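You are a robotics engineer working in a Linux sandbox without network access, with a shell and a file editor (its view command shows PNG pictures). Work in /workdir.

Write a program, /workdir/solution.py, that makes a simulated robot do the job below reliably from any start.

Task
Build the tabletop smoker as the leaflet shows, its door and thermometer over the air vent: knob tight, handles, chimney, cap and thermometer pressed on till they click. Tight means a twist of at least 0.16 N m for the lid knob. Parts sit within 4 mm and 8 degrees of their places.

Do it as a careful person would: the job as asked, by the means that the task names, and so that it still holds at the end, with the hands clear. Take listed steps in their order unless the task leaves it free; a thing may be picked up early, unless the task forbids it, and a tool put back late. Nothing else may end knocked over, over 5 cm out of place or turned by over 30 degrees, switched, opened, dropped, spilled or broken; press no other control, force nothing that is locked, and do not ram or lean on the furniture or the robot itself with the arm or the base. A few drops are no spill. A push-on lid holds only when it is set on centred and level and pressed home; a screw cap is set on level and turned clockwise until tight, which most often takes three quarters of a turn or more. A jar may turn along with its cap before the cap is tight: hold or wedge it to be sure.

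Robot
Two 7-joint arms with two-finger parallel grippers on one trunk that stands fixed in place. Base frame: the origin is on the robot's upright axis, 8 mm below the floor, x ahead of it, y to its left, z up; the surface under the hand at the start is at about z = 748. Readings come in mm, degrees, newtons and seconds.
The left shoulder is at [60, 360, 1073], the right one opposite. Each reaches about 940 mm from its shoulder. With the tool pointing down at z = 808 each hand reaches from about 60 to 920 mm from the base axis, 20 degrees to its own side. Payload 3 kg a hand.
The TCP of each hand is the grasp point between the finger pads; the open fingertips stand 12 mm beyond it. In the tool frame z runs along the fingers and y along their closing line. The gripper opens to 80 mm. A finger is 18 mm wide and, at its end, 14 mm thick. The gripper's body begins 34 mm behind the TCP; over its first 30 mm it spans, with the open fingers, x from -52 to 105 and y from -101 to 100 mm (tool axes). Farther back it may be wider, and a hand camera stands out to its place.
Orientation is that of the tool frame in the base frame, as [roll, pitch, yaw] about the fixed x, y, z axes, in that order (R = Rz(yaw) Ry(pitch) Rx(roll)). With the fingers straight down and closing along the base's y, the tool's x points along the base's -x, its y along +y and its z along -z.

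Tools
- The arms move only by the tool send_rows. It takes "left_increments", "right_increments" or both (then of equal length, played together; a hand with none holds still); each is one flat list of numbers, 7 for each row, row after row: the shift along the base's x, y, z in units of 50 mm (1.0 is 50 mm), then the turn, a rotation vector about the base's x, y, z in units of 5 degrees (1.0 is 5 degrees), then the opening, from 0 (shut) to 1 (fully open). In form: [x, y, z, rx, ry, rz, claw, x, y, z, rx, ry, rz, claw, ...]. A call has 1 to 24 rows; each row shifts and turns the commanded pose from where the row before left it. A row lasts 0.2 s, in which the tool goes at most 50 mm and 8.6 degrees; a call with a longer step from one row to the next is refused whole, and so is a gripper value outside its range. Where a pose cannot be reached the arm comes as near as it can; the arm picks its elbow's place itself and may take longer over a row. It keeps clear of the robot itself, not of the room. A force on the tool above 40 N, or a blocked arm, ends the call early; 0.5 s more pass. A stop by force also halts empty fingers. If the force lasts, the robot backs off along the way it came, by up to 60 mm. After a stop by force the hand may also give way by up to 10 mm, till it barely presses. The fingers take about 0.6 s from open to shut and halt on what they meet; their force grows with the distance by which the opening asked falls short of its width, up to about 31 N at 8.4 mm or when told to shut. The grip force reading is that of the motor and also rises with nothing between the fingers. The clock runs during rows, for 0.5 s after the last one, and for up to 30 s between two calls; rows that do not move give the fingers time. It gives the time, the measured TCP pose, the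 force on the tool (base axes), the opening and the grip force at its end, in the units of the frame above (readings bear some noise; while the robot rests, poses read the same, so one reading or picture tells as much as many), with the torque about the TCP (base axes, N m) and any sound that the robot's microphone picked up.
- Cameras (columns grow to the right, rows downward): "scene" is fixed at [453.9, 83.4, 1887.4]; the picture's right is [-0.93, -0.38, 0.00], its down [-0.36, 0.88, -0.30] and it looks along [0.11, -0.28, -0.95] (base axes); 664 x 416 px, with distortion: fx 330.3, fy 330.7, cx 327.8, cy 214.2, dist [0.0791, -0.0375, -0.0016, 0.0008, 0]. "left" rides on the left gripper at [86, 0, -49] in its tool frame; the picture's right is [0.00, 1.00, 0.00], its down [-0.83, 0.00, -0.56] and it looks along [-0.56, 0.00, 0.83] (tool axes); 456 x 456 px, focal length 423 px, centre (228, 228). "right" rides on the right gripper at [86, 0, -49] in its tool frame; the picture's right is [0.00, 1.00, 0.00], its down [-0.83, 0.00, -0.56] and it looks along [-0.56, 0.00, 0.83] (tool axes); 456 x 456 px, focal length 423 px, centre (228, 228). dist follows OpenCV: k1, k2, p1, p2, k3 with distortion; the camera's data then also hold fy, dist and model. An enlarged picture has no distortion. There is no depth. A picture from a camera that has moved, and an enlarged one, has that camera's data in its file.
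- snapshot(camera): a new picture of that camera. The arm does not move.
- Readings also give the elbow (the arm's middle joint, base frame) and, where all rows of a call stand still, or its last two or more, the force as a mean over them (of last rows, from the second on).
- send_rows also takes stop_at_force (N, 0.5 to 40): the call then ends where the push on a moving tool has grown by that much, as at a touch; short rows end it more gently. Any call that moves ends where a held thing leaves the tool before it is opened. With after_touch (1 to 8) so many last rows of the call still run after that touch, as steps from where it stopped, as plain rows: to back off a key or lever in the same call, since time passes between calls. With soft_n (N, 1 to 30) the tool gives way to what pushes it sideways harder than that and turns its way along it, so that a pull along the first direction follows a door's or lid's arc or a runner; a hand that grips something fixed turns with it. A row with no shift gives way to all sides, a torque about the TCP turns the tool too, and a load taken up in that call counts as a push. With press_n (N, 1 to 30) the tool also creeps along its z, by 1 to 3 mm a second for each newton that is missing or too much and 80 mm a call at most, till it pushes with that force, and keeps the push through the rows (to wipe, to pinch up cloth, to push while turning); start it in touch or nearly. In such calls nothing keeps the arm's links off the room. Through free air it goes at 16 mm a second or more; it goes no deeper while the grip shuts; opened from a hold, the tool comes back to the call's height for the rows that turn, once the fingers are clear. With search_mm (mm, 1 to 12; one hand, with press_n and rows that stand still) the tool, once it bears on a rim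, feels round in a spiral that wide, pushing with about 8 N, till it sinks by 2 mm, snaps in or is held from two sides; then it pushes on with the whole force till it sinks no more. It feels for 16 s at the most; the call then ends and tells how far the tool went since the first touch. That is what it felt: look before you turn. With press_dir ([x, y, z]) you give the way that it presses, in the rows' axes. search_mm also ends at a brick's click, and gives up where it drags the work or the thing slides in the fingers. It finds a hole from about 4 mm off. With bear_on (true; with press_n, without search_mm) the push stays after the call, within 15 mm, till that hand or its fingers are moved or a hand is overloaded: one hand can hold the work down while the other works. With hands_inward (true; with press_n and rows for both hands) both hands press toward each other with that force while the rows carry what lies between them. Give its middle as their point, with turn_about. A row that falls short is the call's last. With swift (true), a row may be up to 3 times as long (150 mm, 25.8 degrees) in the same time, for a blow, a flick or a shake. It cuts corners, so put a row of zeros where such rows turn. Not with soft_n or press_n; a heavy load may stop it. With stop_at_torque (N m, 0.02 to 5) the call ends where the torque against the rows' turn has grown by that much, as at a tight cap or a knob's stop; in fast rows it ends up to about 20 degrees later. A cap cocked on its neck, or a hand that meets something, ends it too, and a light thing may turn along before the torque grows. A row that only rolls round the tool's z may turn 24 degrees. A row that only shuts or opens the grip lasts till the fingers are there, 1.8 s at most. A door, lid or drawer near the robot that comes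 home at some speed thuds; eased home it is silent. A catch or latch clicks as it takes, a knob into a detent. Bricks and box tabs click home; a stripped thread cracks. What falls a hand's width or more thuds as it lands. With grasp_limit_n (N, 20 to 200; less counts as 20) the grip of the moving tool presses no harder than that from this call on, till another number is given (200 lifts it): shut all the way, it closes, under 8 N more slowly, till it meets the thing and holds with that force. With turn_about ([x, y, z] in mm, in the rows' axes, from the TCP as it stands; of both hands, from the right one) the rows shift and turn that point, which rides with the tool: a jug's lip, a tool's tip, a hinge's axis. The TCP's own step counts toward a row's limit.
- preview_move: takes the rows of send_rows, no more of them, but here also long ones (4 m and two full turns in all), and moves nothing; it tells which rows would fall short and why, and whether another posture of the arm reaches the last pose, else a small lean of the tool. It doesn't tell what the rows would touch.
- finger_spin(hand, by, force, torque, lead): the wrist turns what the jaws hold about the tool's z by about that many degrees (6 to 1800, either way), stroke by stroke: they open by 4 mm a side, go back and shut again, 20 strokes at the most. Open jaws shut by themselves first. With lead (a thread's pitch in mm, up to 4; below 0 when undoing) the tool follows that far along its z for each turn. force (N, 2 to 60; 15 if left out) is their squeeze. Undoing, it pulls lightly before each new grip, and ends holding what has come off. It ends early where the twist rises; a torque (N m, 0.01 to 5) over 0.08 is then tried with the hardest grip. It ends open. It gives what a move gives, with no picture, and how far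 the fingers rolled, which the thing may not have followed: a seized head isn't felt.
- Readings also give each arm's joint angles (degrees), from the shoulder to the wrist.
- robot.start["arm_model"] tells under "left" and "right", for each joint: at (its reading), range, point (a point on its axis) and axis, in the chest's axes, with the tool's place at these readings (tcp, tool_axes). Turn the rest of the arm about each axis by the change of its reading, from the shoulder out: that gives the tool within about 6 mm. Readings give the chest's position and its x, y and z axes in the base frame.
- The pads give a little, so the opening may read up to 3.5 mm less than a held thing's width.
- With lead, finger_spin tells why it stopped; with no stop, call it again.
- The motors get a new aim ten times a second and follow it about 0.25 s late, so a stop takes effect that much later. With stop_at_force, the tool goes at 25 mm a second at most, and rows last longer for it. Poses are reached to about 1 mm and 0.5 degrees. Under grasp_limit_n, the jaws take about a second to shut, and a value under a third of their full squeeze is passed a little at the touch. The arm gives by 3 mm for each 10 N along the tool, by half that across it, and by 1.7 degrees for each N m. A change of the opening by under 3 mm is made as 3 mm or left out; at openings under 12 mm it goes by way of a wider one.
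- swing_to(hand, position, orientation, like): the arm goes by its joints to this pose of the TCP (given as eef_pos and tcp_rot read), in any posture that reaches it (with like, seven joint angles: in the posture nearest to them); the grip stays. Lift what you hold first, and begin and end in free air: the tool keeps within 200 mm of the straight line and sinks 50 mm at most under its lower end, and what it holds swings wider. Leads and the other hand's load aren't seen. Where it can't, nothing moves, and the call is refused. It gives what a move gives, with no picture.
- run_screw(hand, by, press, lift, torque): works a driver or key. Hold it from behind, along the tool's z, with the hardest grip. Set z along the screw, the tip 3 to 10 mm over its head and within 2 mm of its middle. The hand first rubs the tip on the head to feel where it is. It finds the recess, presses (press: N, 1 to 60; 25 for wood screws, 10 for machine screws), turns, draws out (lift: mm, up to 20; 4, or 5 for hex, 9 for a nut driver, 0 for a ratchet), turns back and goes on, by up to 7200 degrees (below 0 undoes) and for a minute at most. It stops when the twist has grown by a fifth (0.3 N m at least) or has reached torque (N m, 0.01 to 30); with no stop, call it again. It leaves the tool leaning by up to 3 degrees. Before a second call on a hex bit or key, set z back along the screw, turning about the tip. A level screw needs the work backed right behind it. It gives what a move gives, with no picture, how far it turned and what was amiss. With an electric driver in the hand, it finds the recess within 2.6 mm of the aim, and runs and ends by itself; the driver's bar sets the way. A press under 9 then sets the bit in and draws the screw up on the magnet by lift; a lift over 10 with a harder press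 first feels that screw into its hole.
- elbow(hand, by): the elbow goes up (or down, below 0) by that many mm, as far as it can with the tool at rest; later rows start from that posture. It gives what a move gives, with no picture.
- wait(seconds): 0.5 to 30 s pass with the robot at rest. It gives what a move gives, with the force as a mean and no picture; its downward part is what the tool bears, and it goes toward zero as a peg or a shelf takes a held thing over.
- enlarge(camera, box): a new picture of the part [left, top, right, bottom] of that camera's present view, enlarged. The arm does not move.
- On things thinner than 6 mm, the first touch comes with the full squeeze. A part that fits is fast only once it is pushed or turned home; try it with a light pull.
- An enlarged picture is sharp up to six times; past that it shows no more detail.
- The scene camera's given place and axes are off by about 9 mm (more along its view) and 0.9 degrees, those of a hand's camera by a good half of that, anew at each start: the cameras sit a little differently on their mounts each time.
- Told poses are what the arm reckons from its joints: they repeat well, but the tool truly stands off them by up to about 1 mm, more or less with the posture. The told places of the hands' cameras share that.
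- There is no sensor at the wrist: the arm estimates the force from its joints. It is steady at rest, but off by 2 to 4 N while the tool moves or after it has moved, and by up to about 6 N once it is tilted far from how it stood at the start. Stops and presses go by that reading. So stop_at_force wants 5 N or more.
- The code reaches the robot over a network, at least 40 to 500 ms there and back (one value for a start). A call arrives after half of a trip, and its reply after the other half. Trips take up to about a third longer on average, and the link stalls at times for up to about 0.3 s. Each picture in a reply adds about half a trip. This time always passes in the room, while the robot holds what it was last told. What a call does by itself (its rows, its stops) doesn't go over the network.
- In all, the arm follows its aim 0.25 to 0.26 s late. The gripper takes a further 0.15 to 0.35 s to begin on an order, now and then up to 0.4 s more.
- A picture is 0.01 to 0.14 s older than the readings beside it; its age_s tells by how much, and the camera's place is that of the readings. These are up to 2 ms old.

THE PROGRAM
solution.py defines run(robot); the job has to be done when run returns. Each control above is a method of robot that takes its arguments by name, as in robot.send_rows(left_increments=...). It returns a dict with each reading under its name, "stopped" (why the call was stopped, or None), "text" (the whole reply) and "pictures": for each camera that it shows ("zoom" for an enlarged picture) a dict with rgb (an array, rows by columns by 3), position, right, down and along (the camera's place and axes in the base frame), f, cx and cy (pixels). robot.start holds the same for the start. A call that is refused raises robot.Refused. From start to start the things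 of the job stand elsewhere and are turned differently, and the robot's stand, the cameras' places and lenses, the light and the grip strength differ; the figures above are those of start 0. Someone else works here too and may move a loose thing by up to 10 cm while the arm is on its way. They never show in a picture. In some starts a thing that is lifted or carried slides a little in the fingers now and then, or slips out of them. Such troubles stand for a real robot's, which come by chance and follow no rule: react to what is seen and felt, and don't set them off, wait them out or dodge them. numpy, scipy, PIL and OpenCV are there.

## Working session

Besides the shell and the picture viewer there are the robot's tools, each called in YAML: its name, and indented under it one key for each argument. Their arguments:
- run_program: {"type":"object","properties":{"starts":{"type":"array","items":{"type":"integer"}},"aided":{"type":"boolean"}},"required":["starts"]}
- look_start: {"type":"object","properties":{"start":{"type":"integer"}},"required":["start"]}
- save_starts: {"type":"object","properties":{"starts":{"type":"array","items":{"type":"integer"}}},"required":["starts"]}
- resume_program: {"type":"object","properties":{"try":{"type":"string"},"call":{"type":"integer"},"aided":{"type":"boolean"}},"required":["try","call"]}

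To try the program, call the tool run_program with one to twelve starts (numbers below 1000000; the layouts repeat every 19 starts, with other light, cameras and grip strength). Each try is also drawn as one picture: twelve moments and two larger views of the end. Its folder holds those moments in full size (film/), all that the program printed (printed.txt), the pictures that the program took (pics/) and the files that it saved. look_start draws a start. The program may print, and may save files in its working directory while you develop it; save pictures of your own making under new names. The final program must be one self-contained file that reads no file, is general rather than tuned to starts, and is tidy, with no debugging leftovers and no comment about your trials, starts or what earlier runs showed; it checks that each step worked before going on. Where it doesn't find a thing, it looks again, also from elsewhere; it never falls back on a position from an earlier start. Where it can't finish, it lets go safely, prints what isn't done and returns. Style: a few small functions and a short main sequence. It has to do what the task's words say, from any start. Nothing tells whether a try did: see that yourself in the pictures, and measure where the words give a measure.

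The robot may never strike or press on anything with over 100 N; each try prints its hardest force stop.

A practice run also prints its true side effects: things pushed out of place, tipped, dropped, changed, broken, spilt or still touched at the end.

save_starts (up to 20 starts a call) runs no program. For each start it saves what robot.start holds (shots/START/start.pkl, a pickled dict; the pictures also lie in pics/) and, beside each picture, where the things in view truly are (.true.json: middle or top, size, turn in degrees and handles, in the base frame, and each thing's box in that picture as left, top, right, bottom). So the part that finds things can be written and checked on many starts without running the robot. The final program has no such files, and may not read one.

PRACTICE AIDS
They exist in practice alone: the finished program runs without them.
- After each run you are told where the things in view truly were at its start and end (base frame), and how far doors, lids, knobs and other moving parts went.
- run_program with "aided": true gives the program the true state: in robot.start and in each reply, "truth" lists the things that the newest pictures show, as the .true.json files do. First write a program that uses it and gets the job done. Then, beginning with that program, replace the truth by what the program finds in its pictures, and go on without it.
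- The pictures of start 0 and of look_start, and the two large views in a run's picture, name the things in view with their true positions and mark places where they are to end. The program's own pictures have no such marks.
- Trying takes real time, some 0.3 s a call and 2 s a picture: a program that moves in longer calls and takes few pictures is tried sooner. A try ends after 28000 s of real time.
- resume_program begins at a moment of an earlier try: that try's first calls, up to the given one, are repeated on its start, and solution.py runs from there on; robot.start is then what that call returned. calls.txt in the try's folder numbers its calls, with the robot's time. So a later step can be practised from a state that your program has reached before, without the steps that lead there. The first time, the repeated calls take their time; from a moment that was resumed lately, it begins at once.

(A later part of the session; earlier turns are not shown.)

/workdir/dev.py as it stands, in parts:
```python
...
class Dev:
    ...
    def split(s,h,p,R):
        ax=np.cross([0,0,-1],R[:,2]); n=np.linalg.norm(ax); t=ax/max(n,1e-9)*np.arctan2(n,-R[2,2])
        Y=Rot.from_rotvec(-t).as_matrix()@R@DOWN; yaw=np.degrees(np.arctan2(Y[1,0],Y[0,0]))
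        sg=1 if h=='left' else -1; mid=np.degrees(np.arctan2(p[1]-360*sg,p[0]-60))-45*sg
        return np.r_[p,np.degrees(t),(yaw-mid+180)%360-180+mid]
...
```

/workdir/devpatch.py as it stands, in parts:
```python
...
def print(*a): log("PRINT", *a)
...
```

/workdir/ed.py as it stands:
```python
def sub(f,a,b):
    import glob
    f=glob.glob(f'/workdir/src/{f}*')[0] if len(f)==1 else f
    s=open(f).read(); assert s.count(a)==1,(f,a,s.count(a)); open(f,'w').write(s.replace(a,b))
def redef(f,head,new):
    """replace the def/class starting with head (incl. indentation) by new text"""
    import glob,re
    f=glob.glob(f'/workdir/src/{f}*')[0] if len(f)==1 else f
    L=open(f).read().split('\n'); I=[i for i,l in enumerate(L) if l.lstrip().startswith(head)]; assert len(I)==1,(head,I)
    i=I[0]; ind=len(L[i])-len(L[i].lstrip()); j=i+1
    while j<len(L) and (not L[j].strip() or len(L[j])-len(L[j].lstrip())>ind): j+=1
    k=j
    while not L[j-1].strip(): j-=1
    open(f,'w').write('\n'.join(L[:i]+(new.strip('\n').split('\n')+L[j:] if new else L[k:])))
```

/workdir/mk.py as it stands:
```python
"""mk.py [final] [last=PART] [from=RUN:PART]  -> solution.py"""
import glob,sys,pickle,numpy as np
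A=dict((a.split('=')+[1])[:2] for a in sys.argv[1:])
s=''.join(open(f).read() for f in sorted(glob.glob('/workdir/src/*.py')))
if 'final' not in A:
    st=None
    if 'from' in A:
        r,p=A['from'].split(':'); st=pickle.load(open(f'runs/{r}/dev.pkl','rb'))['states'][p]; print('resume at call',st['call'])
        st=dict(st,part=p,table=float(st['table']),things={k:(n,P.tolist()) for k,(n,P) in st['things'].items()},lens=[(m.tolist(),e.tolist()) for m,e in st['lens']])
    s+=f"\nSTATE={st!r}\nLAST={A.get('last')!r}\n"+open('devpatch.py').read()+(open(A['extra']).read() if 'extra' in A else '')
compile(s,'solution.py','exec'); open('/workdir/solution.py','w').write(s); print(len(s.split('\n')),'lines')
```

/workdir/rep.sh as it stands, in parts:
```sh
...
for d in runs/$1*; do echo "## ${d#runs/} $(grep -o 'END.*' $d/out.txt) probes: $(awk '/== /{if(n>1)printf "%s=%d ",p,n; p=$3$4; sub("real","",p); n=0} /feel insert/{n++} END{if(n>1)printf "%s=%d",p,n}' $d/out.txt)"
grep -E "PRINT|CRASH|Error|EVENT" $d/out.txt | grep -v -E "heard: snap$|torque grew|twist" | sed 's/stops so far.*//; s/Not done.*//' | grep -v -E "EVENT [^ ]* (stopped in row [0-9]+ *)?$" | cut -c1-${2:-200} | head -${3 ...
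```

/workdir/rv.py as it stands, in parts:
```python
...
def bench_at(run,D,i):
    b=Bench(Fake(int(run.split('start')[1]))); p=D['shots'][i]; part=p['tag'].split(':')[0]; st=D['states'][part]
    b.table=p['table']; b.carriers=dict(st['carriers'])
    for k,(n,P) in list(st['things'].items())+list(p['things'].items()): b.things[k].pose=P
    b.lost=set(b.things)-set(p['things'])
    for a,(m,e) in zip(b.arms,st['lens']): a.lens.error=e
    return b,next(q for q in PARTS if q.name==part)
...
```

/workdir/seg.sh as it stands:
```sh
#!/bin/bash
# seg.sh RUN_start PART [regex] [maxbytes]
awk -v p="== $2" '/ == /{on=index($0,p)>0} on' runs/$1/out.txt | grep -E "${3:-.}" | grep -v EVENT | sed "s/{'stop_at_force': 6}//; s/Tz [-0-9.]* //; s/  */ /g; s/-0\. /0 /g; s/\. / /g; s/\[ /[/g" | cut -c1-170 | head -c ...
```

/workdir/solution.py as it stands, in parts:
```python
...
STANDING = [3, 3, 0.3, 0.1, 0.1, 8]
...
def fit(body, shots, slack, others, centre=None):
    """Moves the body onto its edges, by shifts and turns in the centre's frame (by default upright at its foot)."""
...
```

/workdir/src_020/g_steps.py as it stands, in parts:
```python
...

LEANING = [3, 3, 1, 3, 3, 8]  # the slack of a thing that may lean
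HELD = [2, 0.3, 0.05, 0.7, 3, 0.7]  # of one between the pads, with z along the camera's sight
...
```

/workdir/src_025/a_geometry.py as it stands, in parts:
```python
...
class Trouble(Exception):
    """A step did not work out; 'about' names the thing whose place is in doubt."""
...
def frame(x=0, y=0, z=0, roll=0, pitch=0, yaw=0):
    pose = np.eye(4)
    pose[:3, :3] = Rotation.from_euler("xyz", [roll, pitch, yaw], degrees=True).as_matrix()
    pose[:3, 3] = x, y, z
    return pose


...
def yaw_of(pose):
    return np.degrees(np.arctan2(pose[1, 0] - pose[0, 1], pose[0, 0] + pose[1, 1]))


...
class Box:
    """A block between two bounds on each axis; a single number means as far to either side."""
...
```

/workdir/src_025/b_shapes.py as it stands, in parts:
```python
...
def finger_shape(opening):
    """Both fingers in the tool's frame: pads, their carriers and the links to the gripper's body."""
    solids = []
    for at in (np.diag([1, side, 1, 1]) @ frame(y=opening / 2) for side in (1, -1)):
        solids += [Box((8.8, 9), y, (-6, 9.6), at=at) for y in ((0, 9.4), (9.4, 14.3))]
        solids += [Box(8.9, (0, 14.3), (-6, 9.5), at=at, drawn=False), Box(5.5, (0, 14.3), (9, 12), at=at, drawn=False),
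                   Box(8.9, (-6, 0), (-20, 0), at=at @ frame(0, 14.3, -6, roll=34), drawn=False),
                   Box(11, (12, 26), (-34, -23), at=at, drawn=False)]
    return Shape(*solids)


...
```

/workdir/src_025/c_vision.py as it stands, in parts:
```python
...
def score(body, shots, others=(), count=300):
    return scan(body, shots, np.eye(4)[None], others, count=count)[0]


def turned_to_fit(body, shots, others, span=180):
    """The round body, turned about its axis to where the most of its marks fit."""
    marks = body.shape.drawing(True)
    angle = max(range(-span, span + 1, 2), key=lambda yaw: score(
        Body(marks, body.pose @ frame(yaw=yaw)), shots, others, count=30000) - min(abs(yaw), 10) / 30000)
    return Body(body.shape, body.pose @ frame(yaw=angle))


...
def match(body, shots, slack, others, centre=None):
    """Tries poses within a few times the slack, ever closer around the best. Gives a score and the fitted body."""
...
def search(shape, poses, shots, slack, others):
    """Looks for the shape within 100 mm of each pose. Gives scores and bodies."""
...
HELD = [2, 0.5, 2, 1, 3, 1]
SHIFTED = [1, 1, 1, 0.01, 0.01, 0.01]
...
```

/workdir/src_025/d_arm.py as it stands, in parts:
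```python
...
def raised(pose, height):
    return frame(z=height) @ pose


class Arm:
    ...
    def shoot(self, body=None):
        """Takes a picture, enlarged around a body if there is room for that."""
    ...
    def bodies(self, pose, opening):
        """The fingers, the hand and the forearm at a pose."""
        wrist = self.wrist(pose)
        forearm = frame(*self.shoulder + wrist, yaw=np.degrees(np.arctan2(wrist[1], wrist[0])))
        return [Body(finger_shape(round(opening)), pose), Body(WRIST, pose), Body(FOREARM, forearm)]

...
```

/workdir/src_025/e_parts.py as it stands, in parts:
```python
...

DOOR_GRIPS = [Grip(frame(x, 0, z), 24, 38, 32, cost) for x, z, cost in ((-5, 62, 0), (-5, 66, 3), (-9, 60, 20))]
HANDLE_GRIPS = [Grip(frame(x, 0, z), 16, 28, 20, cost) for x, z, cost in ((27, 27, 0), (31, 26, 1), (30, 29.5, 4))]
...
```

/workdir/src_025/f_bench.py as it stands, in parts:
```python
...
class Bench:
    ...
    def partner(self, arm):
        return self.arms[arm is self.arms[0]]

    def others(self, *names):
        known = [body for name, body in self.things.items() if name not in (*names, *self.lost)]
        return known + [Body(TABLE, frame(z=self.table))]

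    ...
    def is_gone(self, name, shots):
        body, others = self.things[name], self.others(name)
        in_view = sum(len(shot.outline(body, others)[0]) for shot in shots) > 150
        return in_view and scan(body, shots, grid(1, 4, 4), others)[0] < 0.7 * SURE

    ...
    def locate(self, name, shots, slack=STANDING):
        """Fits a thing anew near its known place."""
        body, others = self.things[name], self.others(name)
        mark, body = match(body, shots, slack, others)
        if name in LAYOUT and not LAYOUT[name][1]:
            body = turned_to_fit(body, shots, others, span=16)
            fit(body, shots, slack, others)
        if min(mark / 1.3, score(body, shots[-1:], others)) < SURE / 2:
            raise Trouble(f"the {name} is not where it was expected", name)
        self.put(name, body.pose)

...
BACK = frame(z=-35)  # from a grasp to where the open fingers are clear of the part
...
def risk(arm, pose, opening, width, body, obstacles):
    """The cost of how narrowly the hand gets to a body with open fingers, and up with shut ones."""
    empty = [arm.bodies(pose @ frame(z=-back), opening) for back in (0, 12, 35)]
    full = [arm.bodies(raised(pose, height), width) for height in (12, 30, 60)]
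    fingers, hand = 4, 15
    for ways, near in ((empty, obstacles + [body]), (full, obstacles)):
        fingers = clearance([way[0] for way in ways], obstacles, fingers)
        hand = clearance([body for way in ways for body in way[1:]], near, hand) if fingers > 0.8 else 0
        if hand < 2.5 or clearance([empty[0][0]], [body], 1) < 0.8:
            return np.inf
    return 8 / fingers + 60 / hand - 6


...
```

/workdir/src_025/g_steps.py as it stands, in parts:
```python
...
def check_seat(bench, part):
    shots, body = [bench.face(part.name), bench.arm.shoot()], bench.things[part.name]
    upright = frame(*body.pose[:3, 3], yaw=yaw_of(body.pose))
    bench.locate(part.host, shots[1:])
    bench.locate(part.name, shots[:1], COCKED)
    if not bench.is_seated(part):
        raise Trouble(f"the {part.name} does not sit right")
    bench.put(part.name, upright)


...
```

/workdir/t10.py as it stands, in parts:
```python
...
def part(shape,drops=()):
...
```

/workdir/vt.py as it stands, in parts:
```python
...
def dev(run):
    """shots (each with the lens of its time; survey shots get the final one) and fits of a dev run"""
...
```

View /workdir/pics/a.png

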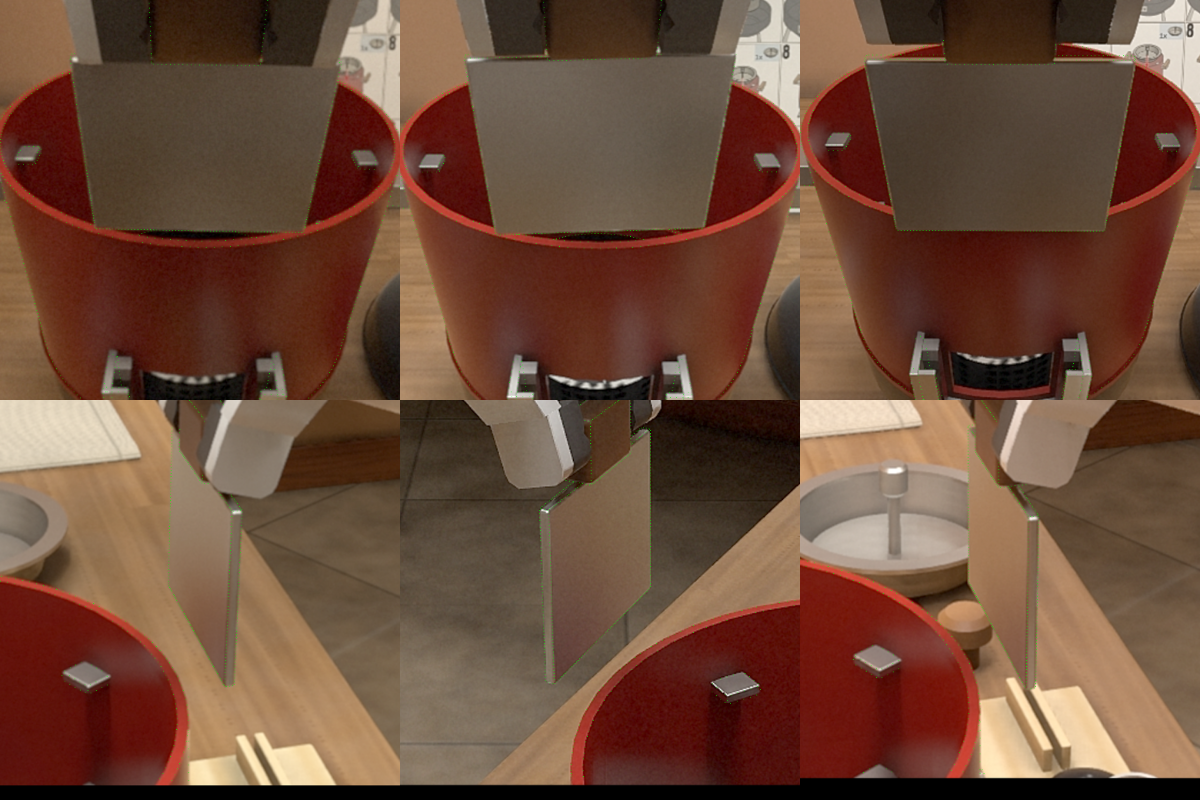

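```bash
cd /workdir && f(){ awk -F'|' -v a=$2 -v b=$3 '$1>=a && $1<=b' runs/025_start$1/out.txt | sed "s/{'stop_at_force': 6}//; s/  */ /g; s/stopped in//; s/(left hand)//; s/(the readings.*//" | cut -c1-260; echo; }; f 23 1140 1156 | head -c 2500; ./seg.sh 025_start36 barrel "fit#|feel ins|HOLD|ANCHOR|choose|IN |PRINT|FOUND|is_seated" 3500
```

```text
1142|561 fit#39 locate DOOR [118] by [-0.6 -0.1 -0. -0. -0.1 -0.1] at [754.6 311.1 736.6 44.3] score [0.34]
1148|563 . reach/feel/follow l [698.4 254.9 881.6] F [ 0.2 0.7 -1.4] Tz 0.09 w 37.8  row 3 
1149|564 . reach/feel/follow l [698.2 254.9 879.1] F [-0.6 0.8 1.1] Tz -0.01 w 37.8  row 3 
1150|565 . reach/feel/follow l [698.3 254.8 878.7] F [-2.4 0.8 0.2] Tz -0.11 w 37.8  row 2 
1150|565 feel reach off [-0.2 0. 97. ]
1152|566 . let_go/jaws/stay l {} [697.9 254.9 878.9] F [-2.2 3.1 2.7] Tz 0.01 w 41.7
1154|567 PRINT door: something is in the way of the left hand

312|150 is_seated False [0.2 236.1 -87.8 0 0 -6 ]
312|150 choose_grasp left grip 10 tilt 0 lean 0/0 direct True j3 27.9
316|153 fit#16 locate BOWL [32] by [-0.1 0.2 0.3 0 0 0.1] at [762.5 56.3 743.7 19.7] score [0.34]
323|156 fit#17 locate BARREL [33] by [-0.7 -0.1 -0.6 0 0 0 ] at [682.9 278.5 742.9 13.6] score [0.38]
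333|163 fit#18 locate BARREL [33, 34] by [0.4 0.2 0.4 0 0 0 ] at [683.3 278.6 743.3 13.6] score [0.37, 0.3]
365|184 fit#19 host BOWL [32, 35, 37] by [-0.3 0.2 0 0 0 -0.4] at [762.2 56.5 743.7 19.3] score [0.3, 0.28, 0.31]
365|184 fit#20 held BARREL [35, 36] by [-1.3 -1.4 -1.8 -0.2 1 -0.7] at [761.2 55.1 854.5 18.9] score [0.26, 0.38]
365|184 ANCHOR [-0.5 0.2 0.2] angle 105
365|184 line_up HOLD barrel [-1.7 -0.9 -1.8 0.1 1 -0.7]
376|192 feel insert off [-0.4 0.1 1.3]
376|192 insert IN barrel [0.1 0.4 -0.4 0.1 -0.2 0.1]
389|198 fit#21 locate BARREL [38] by [0.3 0.4 -0.6 0 0 0.3] at [762.5 56.9 831.1 19.5] score [0.41]
391|200 fit#22 locate BOWL [39] by [0.5 0.1 -0.3 0 0.1 4.8] at [762.7 56.6 743.4 24 ] score [0.28]
391|200 fit#23 locate BARREL [38] by [-0.4 -0.2 0.2 0.1 -0.1 -4.8] at [762.6 56.9 831 19.5] score [0.41]
391|200 is_seated False [-0.1 0.2 -0.4 0.1 -0.1 -4.5]
391|200 PRINT barrel: the barrel does not sit right
514|264 review FOUND barrel [756.5 54.9 897 ] tilt 0
514|264 is_seated False [-0.2 0.5 -0.4 0.1 -0.1 -4.5]
514|264 choose_grasp right grip 6 tilt 0 lean 0/0 direct True j3 50.6
564|271 fit#24 locate BOWL [60] by [-0.2 -0.5 0.4 -0.1 0 -4.7] at [762.5 56.2 743.8 19.3] score [0.37]
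574|275 fit#25 locate BARREL [61] by [0.4 -0.1 0.1 0 0 -0.1] at [762.8 57 831.2 19.5] score [0.4]
585|282 fit#26 locate BARREL [61, 62] by [0.1 0 0.2 0 0 0 ] at [762.9 57 831.4 19.5] score [0.37, 0.35]
612|302 fit#27 host BOWL [60, 63, 65] by [0 -0.1 0.2 0 0 0 ] at [762.5 56.1 744 19.3] score [0.24, 0.17, 0.06]
612|302 fit#28 held BARREL [63, 64] by [-0.9 0.8 -0.4 0.6 0.5 0.5] at [761.7 57.6 855.6 20 ] score [0.26, 0.26]
612|302 ANCHOR [-3.3 1.7 -0.5] angle -120
612|302 line_up HOLD barrel [-0.6 1.1 -0.4 0.7 0.3 0.5]
620|307 feel insert off [-0.7 0.1 12.4]
628|317 fit#29 host BOWL [60, 66, 68] by [-0.1 0 0.2 0 0 0 ] at [762.4 56 744.1 19.3] score [0.23, 0.16, 0.05]
628|317 fit#30 held BARREL [66, 67] by [-0.4 -2.7 -0.1 -0.6 0.1 -1 ] at [761.5 53.4 855.6 18.1] score [0.25, 0.31]
628|317 ANCHOR [-3.2 1.5 -0.5] angle -119
628|317 line_up HOLD barrel [-1.8 -1.3 -0.6 0.3 0.6 -0.5]
640|326 feel insert off [0.2 -0.4 12 ]
646|331 feel insert off [-0.7 0.2 12.4]
653|337 feel insert off [-0.2 -0.4 12.1]
657|340 feel insert off [0.1 -0.4 12.2]
662|343 feel insert off [-0.5 0.9 11.9]
668|349 feel insert off [-0.6 0.6 12 ]
674|356 fit#31 host BOWL [60, 69, 71] by [-0.1 -0.1 0.1 0 0 0 ] at [762.3 55.9 744.2 19.3] score [0.21, 0.18, 0.07]
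674|356 fit#32 held BARREL [69, 70] by [0.4 1.2 0.7 0.3 -0.2 0.7] at [762.8 57.7 856.6 19.8] score [0.29, 0.27]
674|356 ANCHOR [-3.6 1.7 -0.2] angle -120
674|356 line_up HOLD barrel [-1.1 -0.4 0.1 0.5 0.3 0.2]
682|361 feel insert off [0.5 -0.2 0.6]
682|361 insert IN barrel [3.2 -1.3 -1.1 0 -0.2 -0.2]
694|367 fit#33 locate BARREL [72] by [3.6 -0.6 -0.6 0.2 -0.1 0 ] at [766.1 55.7 831.6 19.3] score [0.42]
697|369 fit#34 locate BOWL [73] by [4.7 -1.7 0.2 0.2 0 -0.5] at [767 54.2 744.4 18.8] score [0.27]
697|369 fit#35 locate BARREL [72] by [-4.5 2.1 -0.3 -0.1 0 0.5] at [766.2 55.8 831.5 19.3] score [0.4]
697|369 is_seated True [-0.4 1.7 -0.9 0 -0.1 0.5]
```

```bash
cd /workdir && export OMP_NUM_THREADS=1 OPENBLAS_NUM_THREADS=1 && python3 - <<'E'
from ed import *
sub('b','''Box(8.9, (0, 14.3), (-6, 9.5), at=at, drawn=False), Box(5.5, (0, 14.3), (9, 12), at=at, drawn=False),''','''Box(8.9, (0, 14.3), (-6, 12), at=at, drawn=False),''')
sub('e','((-5, 62, 0), (-5, 66, 3), (-9, 60, 20))','((-8, 63, 0), (-8, 66, 3), (-10.5, 61, 20))')
sub('f','''    empty = [arm.bodies(pose @ frame(z=-back), opening) for back in (0, 12, 35)]
    full = [arm.bodies(raised(pose, height), width) for height in (12, 30, 60)]
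''','''    approach = [pose, pose @ frame(z=-12)] + [raised(pose @ BACK, height) for height in (0, 45, 90, 135)]
    empty = [arm.bodies(step, opening) for step in approach]
    full = [arm.bodies(raised(pose, height), width) for height in (12, 30, 60, 105, 150)]
''')
sub('f','turned_to_fit(body, shots, others, span=16)','turned_to_fit(body, shots, others, span=2 * slack[5])')
sub('c','''LEANING = [''','''PUSHED = [3, 3, 0.3, 0.1, 0.1, 1]
LEANING = [''')
sub('g','bench.locate(part.host, shots[1:])','bench.locate(part.host, shots[1:], PUSHED)')
E
cat t4.py; grep -n "def line_up" -A18 src/g_steps.py | head -3; cat hl.py
```

```text
from vt import *
import json
from multiprocessing import Pool
class R: pass
def one(n):
    r=R(); r.start=pickle.load(open(f'shots/{n}/start.pkl','rb')); b=Bench(r)
    W=bodies([t for c in('scene','left','right') for t in json.load(open(f'shots/{n}/pics/000_{c}.true.json'))['things']])
    W['left handle']=W.pop('handle'); W['right handle']=W.pop('handle2'); b.things=W; b.lost=set(); b.table=W['bowl'].pose[2,3]; out=f'{n}: '; t=time.time()
    for p in PARTS:
        seat=W[p.host].pose@p.seat
        if p.name in W and (len(sys.argv)<2 or p.name.split()[-1] in sys.argv):
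            try:
                g=choose_grasp(b,p)
                a,c=W[p.name].pose@g.hold,W[p.host].pose@g.goal@g.hold; o=b.others(p.name)
                k=risk(g.arm,a,g.grip.opening,g.grip.width,W[p.name],o),risk(g.arm,c,g.grip.release,g.grip.width,Body(p.shape,seat),o)
                out+=f"{p.name[:4]}:{g.arm.name[0]}{-np.degrees(np.arcsin(a[2,0])):.0f}"+(f"({k[0]:.0f},{k[1]:.0f})" if max(k)>4 else '')+('*' if g.grip.cost else '')+' '
            except Trouble: out+=f'{p.name}:NONE '
        W[p.name]=Body(p.shape,seat)
    return out+f'{time.time()-t:.0f}s'
with Pool(2) as p:
    for o in p.imap(one,range(19)): print(o,flush=True)
56:def line_up(bench, part, grasp, host_view):
57-    """Finds, with both hands' cameras, how the part lies between the pads and where its host is."""
58-    arm, watcher = grasp.arm, bench.partner(grasp.arm)
"""hl.py RUNGLOB who [min shift] [shapes]: replay logged fits with match"""
from vt import *
t=time.time(); n=0
for d in sorted(glob.glob('runs/'+sys.argv[1]+'/dev.pkl')):
    r=d.split('/')[1]; S,D=dev(r)
    for k,f in enumerate(D['fits']):
        if f['who'] not in sys.argv[2] or len(sys.argv)>4 and f['shape'] not in sys.argv[4] or f['shape']=='?': continue
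        b=Body(globals()[f['shape']],f['before']); sh=[S[i] for i in f['shots']]; O=B(f['others']); c=f['about'] if f['about'] is not None else frame(*b.middle)
        mark,b=match(b,sh,f['slack'],O,c); m=inv(c)@b.pose@inv(f['before'])@c; n+=1
        if norm((b.pose-f['pose'])[:3,3])>=float(sys.argv[3]): print(r[9:],k,f['shape'],np.r_[m[:3,3],turn_of(m)].round(1),'vs log',(b.pose-f['pose'])[:3,3].round(1),[round(float(score(b,[s],O)),2) for s in sh],[round(float(score(Body(b.shape,f['pose']),[s],O)),2) for s in sh])
        if len(S)>6: S.clear()
print(n,time.time()-t)
```

```bash
cd /workdir && export OMP_NUM_THREADS=1 OPENBLAS_NUM_THREADS=1 && python3 - <<'E'
from ed import *
redef('g','def line_up','''
def line_up(bench, part, grasp, host_view):
    """Finds, with both hands' cameras, how the part lies between the pads and where its host is."""
    arm, watcher = grasp.arm, bench.partner(grasp.arm)
    body, host, own = bench.things[part.name], bench.things[part.host], arm.shoot()
    body.pose = arm.pose @ inv(grasp.hold)
    across, anchor = watcher.shoot(body), watcher.shoot(host)
    for shot in (across, anchor):
        shot.blockers += arm.bodies(arm.pose, arm.width)[:2]
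    bench.locate(part.host, [own, host_view or anchor], PUSHED)
    if bench.is_gone(part.host, [anchor]):
        raise Trouble(f"the {part.host} is not where it was expected", part.host)
    seen = match(host, [anchor], SHIFTED, bench.others(part.host))[1]
    across.told = frame(*host.middle - seen.middle) @ across.told
    body.pose = match(body, [own, across], HELD, bench.others(part.name), arm.pose @ frame(z=3))[1].pose
    grasp.hold = inv(body.pose) @ arm.pose
''')
sub('g','''            line_up(bench, part, grasp, host_view)
''','''            line_up(bench, part, grasp, None if count else host_view)  # a miss may have pushed the host
''')
E
cat > lu2.py <<'E'
from rv import *
for run in sys.argv[1:]:
    S,D=dev(run); out=[]
    for k,f in enumerate(D['fits']):
        if f['who']!='host': continue
        v,o,a=f['shots']; b,p=bench_at(run,D,a); first=D['fits'][k-1]['who']!='held'; b.things[p.host].pose=f['before']; sh=[S[o],S[v if first else a]]
        try: b.locate(p.host,sh,PUSHED)
        except Trouble: out.append(f'{k}:{p.name} LOST'); continue
        h=b.things[p.host]; d=(h.pose-f['pose'])[:3,3]; dy=yaw_of(h.pose)-yaw_of(f['pose'])
        if norm(d)>.35 or abs(dy)>.6 and p.host not in('basket','chimney'): out.append(f"{k}:{p.name}{'' if first else '+'} {d.round(1)} {dy:.1f} {[round(float(score(h,[s],b.others(p.host))),2) for s in sh]}")
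        if len(S)>6: S.clear()
    print(run,*out,sep='\n  ',flush=True)
E
python3 lu2.py 025_start{23,34,36,22} & python3 lu2.py 025_start{24,29,30,35} > /tmp/p2.txt; wait; cat /tmp/p2.txt; python3 t4.py
```

```text
025_start23
  6:basket [ 0.  0. -0.] -0.8 [0.2, 0.28]
  32:door+ [ 6.   0.7 -0.2] -2.1 [0.39, 0.42]
  34:door+ [ 6.2  1.2 -0.3] -2.5 [0.36, 0.42]
025_start34
  29:door+ [ 2.7 -1.5 -0.1] 2.3 [0.38, 0.43]
  31:door+ [ 3.1 -1.8 -0.1] 2.3 [0.4, 0.43]
  90:chimney [-0.3 -0.   0.4] -0.1 [0.25, 0.39]
  100:thermometer [-1.  -0.   0.5] -0.0 [0.28, 0.37]
025_start36
  29:barrel+ [ 4.3 -1.7  0.1] -1.0 [0.2, 0.26]
  31:barrel+ [ 4.1 -1.8 -0.1] -2.3 [0.19, 0.26]
  84:knob [ 0.1 -0.  -0.4] -0.1 [0.35, 0.38]
  92:chimney [ 0.2  0.  -0.3] -0.1 [0.3, 0.38]
025_start22
  3:basket [ 0.1 -0.   0.1] -0.6 [0.19, 0.31]
  71:knob [ 0.1 -0.  -0.5] -0.1 [0.34, 0.39]
025_start24
  80:chimney [ 1.4  0.5 -1.2] 0.0 [0.32, 0.39]
025_start29
025_start30
  79:chimney [ 0.3 -0.3 -0.7] 0.5 [0.28, 0.38]
  89:thermometer [ 0.4 -0.3 -0.4] -0.3 [0.29, 0.37]
025_start35
  53:grate [-0.1  0.1  0.3] 0.0 [0.21, 0.39]
  89:thermometer [ 0.1  0.1 -0.4] -0.0 [0.3, 0.39]
0: bask:r0 chun:r0 barr:r0 door:l18 left:r-18(0,6)* righ:r-18(0,6)* pan:r-6(0,4)* grat:r12 lid:r0 chim:r0 cap:r0 ther:r0 49s
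1: bask:l0 chun:l0 barr:l0 door:r12 left:r18(0,7)* righ:r6(0,6)* pan:r6(0,4)* grat:l0 lid:r12 knob:r12 chim:l6 cap:l12 ther:r0 50s
2: bask:l0 chun:l0 barr:l0 door:r12 left:r18(0,7)* righ:r6(0,6)* pan:r6(0,4)* grat:l0 lid:r12 knob:r-48 chim:l12 cap:l12 ther:r0 48s
3: bask:l0 chun:l0 barr:l0 door:r12 left:r18(0,7)* righ:r24(6,7)* pan:r6(0,4)* grat:l0 lid:r12 knob:r12 chim:l6 cap:l12 ther:r0 45s
4: bask:l0 chun:l0 barr:l0 door:r12 left:r12(0,7)* righ:r18(0,7)* pan:r6(0,4)* grat:l0 lid:r12 chim:l18 cap:l18 ther:r6 46s
5: bask:l0 chun:l0 barr:l0 door:r12 left:r18(0,7)* righ:r18(0,7)* pan:r12(0,8)* grat:l0 lid:r18 knob:r18 chim:l0 cap:l0 ther:l0 49s
6: bask:r0 chun:r0 barr:l0 door:r12 left:r24(0,7)* righ:r18(0,7)* pan:r0* grat:l6 lid:r0 knob:r0 chim:r12 cap:r12 ther:r12 48s
7: bask:l0 chun:r0 barr:l0 door:r12 left:r18(4,7)* righ:r24(0,7)* pan:r0* grat:r12 lid:r0 knob:r0 chim:r12 cap:r12 ther:r0 38s
8: bask:r0 chun:r0 barr:r24 door:l18 left:r-6(0,6)* righ:r-18(0,6)* pan:r0* grat:r18 lid:r0 knob:r0 chim:r0 cap:r0 ther:r6 49s
9: bask:l0 chun:l0 barr:l0 door:r12 left:r18(4,7)* righ:r18(0,7)* pan:r12(0,8)* grat:l0 lid:r18 knob:r18 chim:l0 cap:l0 ther:r6 49s
10: bask:l0 chun:l0 barr:l0 door:r12 left:r18(0,7)* righ:r18(0,7)* pan:r6(0,4)* grat:l0 lid:r12 knob:r12 chim:l12 cap:l12 ther:r6 52s
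11: bask:r0 chun:r0 barr:l24 door:l12 left:r-6(0,6)* righ:r-18(0,6)* pan:r0* grat:l18* lid:r0 knob:l18 chim:r0 cap:r0 ther:r0 47s
12: bask:l0 chun:r0 barr:l0 door:r12 left:r18(0,7)* righ:r18(0,7)* pan:r6(0,4)* grat:l0 lid:r6 knob:r6 chim:l12 cap:l12 ther:r0 52s
13: bask:r0 chun:r0 barr:r0 door:r12 left:r-6(0,6)* righ:r-18(0,6)* pan:r0* grat:r6 lid:r0 knob:r0 chim:r0 cap:r0 ther:r0 47s
14: bask:r0 chun:r0 barr:r0 door:l18 left:r-6(0,6)* righ:r-18(0,6)* pan:r0* grat:r18 lid:r0 knob:r0 chim:r0 cap:r0 ther:r0 50s
15: bask:r0 chun:r0 barr:l0 door:l12 left:r30* righ:r-6(0,6)* pan:r6(0,4)* grat:l24* lid:r12 knob:r12 chim:r18 cap:r24 ther:r6 54s
16: bask:l0 chun:l0 barr:l0 door:r12 left:r18(0,7)* righ:r6(0,6)* pan:r6(0,4)* grat:l0 lid:r12 knob:r24 chim:l12 cap:l12 ther:r6 52s
17: bask:l0 chun:l0 barr:l0 door:r12 left:r18(0,7)* righ:r18(0,7)* pan:r12(0,8)* grat:l0 lid:r18 knob:r18 chim:l18 cap:l18 ther:l0 48s
18: bask:l0 chun:l0 barr:l0 door:r12 left:r18(0,7)* righ:r18(0,7)* pan:r6(0,4)* grat:l0 lid:r6 knob:r12 chim:l18 cap:l18 ther:r0 49s
```

```bash
cd /workdir && export OMP_NUM_THREADS=1 OPENBLAS_NUM_THREADS=1 && ./seg.sh 025_start24 chimney "fit#|ANCHOR|IN " 900; python3 - <<'E'
import re,glob,collections,numpy as np
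np.set_printoptions(precision=1,suppress=True,linewidth=200)
C=collections.defaultdict(list)
for f in sorted(glob.glob('runs/025*/out.txt')):
    part=None; K=[]; F=[]
    for l in open(f):
        if ' == ' in l: part=l.split('== ')[1].split(' real')[0]
        m=re.search(r'(ANCHOR|IN [a-z ]+|HOLD [a-z ]+|is_seated True) \[([^\]]*)\]',l)
        if m: C[m[1].split()[0],part].append(np.fromstring(m[2],sep=' '))
        m=re.search(r'turn_knob \((-?\d+), (\w)',l)
        if m: K.append(m[1]+'!'*(m[2]=='T'))
        if 'heard: snap' in l and 'EVENT' not in l: F.append(part[:4]+':'+('P' if 'push_on' in l else '')+(re.findall(r"press_n': (\d+)",l) or ['?'])[0])
    print(f[9:16],*K,'|',*F)
for p in dict.fromkeys(k[1] for k in C):
    print(f'{p[:8]:8}',*[f"{t[:3]} {np.percentile(np.abs(C[t,p]),90,axis=0)}" for t in('HOLD','IN','is_seated') if C[t,p]])
E
```

```text
1540|785 fit#77 locate LID [115] by [-0.2 -0.1 0.1 0 0 0 ] at [721.3 119.1 953.6 25.7] score [0.41]
1549|789 fit#78 locate CHIMNEY [116] by [0.2 -1.2 0.2 0 0 -0.1] at [570.3 -53.6 749.4 12 ] score [0.32]
1560|796 fit#79 locate CHIMNEY [116, 117] by [0.4 0.3 0.6 0 -0.1 0 ] at [570.7 -53.4 750 12 ] score [0.32, 0.34]
1589|815 fit#80 host LID [115, 118, 120] by [0.2 0.1 -0.1 0 0 0.1] at [721.5 119.2 953.5 25.8] score [0.4, 0.21, 0.31]
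1589|815 fit#81 held CHIMNEY [118, 119] by [-0.3 0.8 0.6 -0.3 -0.8 0.1] at [761.8 139.3 1035.9 26 ] score [0.31, 0.32]
1589|815 ANCHOR [-0.5 1.5 0.5] angle 135
1599|823 insert IN chimney [0.3 -0.1 0.8 0 0 0.3]
start22 280 163! 280 258! 280 181! 5! 5! | left:P12 righ:P24 chim:18 cap:18 ther:24
start23 |
start24 280 280 280 280 280 27! 20! 3! | left:P18 righ:P12 chim:24 cap:18 ther:24
start29 281 280 280 281 280 35! 31! 9! 11! | left:P18 righ:P12 chim:24 cap:18 ther:24
start30 280 281 280 280 280 49! 11! 7! | left:P12 righ:P30 chim:24 cap:18 ther:P18
start34 120 120 120 120 120 120 120 120 120 120 120 106! 18! 13! | left:P18 righ:P18 chim:24 cap:24 ther:24
start35 280 280 280 280 280 44! 10! 3! | left:P18 righ:P12 chim:24 cap:18 ther:24
start36 281 280 280 281 280 32! 13! 19! | left:P12 righ:P24 chim:24 cap:24 ther:24
basket   HOL [0.7 1.2 0.9 0.6 0.1 0.3] IN [0.9 0.7 0.6 0.2 0.2 0.2] is_ [0.6 0.9 0.4 0.1 0.1 0.3]
chunk    HOL [0.5 1.2 2.3 1.2 0.9 0.5] IN [0.5 0.9 1.4 0.1 0.2 0.3] is_ [1.3 1.1 0.8 0.5 1.1 3.6]
barrel   HOL [5.  2.  3.9 0.7 2.2 0.9] IN [1.3 0.9 0.5 0.1 0.2 0.2] is_ [1.  1.8 0.6 0.2 0.1 1.6]
door     HOL [4.4 0.7 3.  0.6 1.4 3.8] IN [0.7 0.5 0.6 0.2 0.2 0.1] is_ [0.9 0.9 0.3 0.3 1.  0.8]
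left han HOL [0.7 0.7 1.8 0.8 1.4 0.7] IN [0.5 0.3 2.  0.2 0.5 0.2]
right ha HOL [1.3 1.3 1.8 1.1 0.8 1.2] IN [0.6 0.4 2.1 0.2 0.5 0.2]
pan      HOL [0.9 0.9 0.9 0.3 0.3 0. ] IN [0.7 0.9 0.4 0.2 0.1 0.3] is_ [0.9 1.  0.5 0.1 0.3 2.3]
grate    HOL [0.4 1.3 0.9 0.5 0.7 0.3] IN [0.5 0.5 1.3 0.2 0.2 0.3] is_ [1.5 1.5 0.5 0.3 0.1 0.5]
lid      HOL [0.3 8.9 1.4 7.3 0.4 0.9] IN [0.7 0.8 0.7 0.3 0.3 0.2] is_ [1.7 1.1 1.8 0.5 0.5 1.7]
knob     HOL [1.  0.9 1.  1.  0.6 0. ] IN [0.6 0.6 4.5 0.3 0.2 0.2]
chimney  HOL [1.1 1.9 1.5 0.6 0.6 0.1] IN [0.7 0.4 1.6 0.2 0.2 0.3]
cap      HOL [0.5 0.4 2.6 1.  0.9 0.3] IN [0.3 0.6 1.2 0.1 0.2 0.2]
thermome HOL [1.2 1.3 2.4 0.9 1.4 0.1] IN [ 0.5  0.3 22.5  0.2  0.3  0.3]
```

```bash
cd /workdir && python3 - <<'E'
from ed import *
sub('g','''    bench.locate(part.host, [own, host_view or anchor], PUSHED)
''','''    if host_view:
        fit(host, [host_view, own], STANDING, bench.others(part.host))
    else:
        bench.locate(part.host, [own, anchor], PUSHED)
''')
E
python3 mk.py && python3 -m pyflakes solution.py 2>&1 | head
```

```text
1571 lines
python3.13: No module named pyflakes
```

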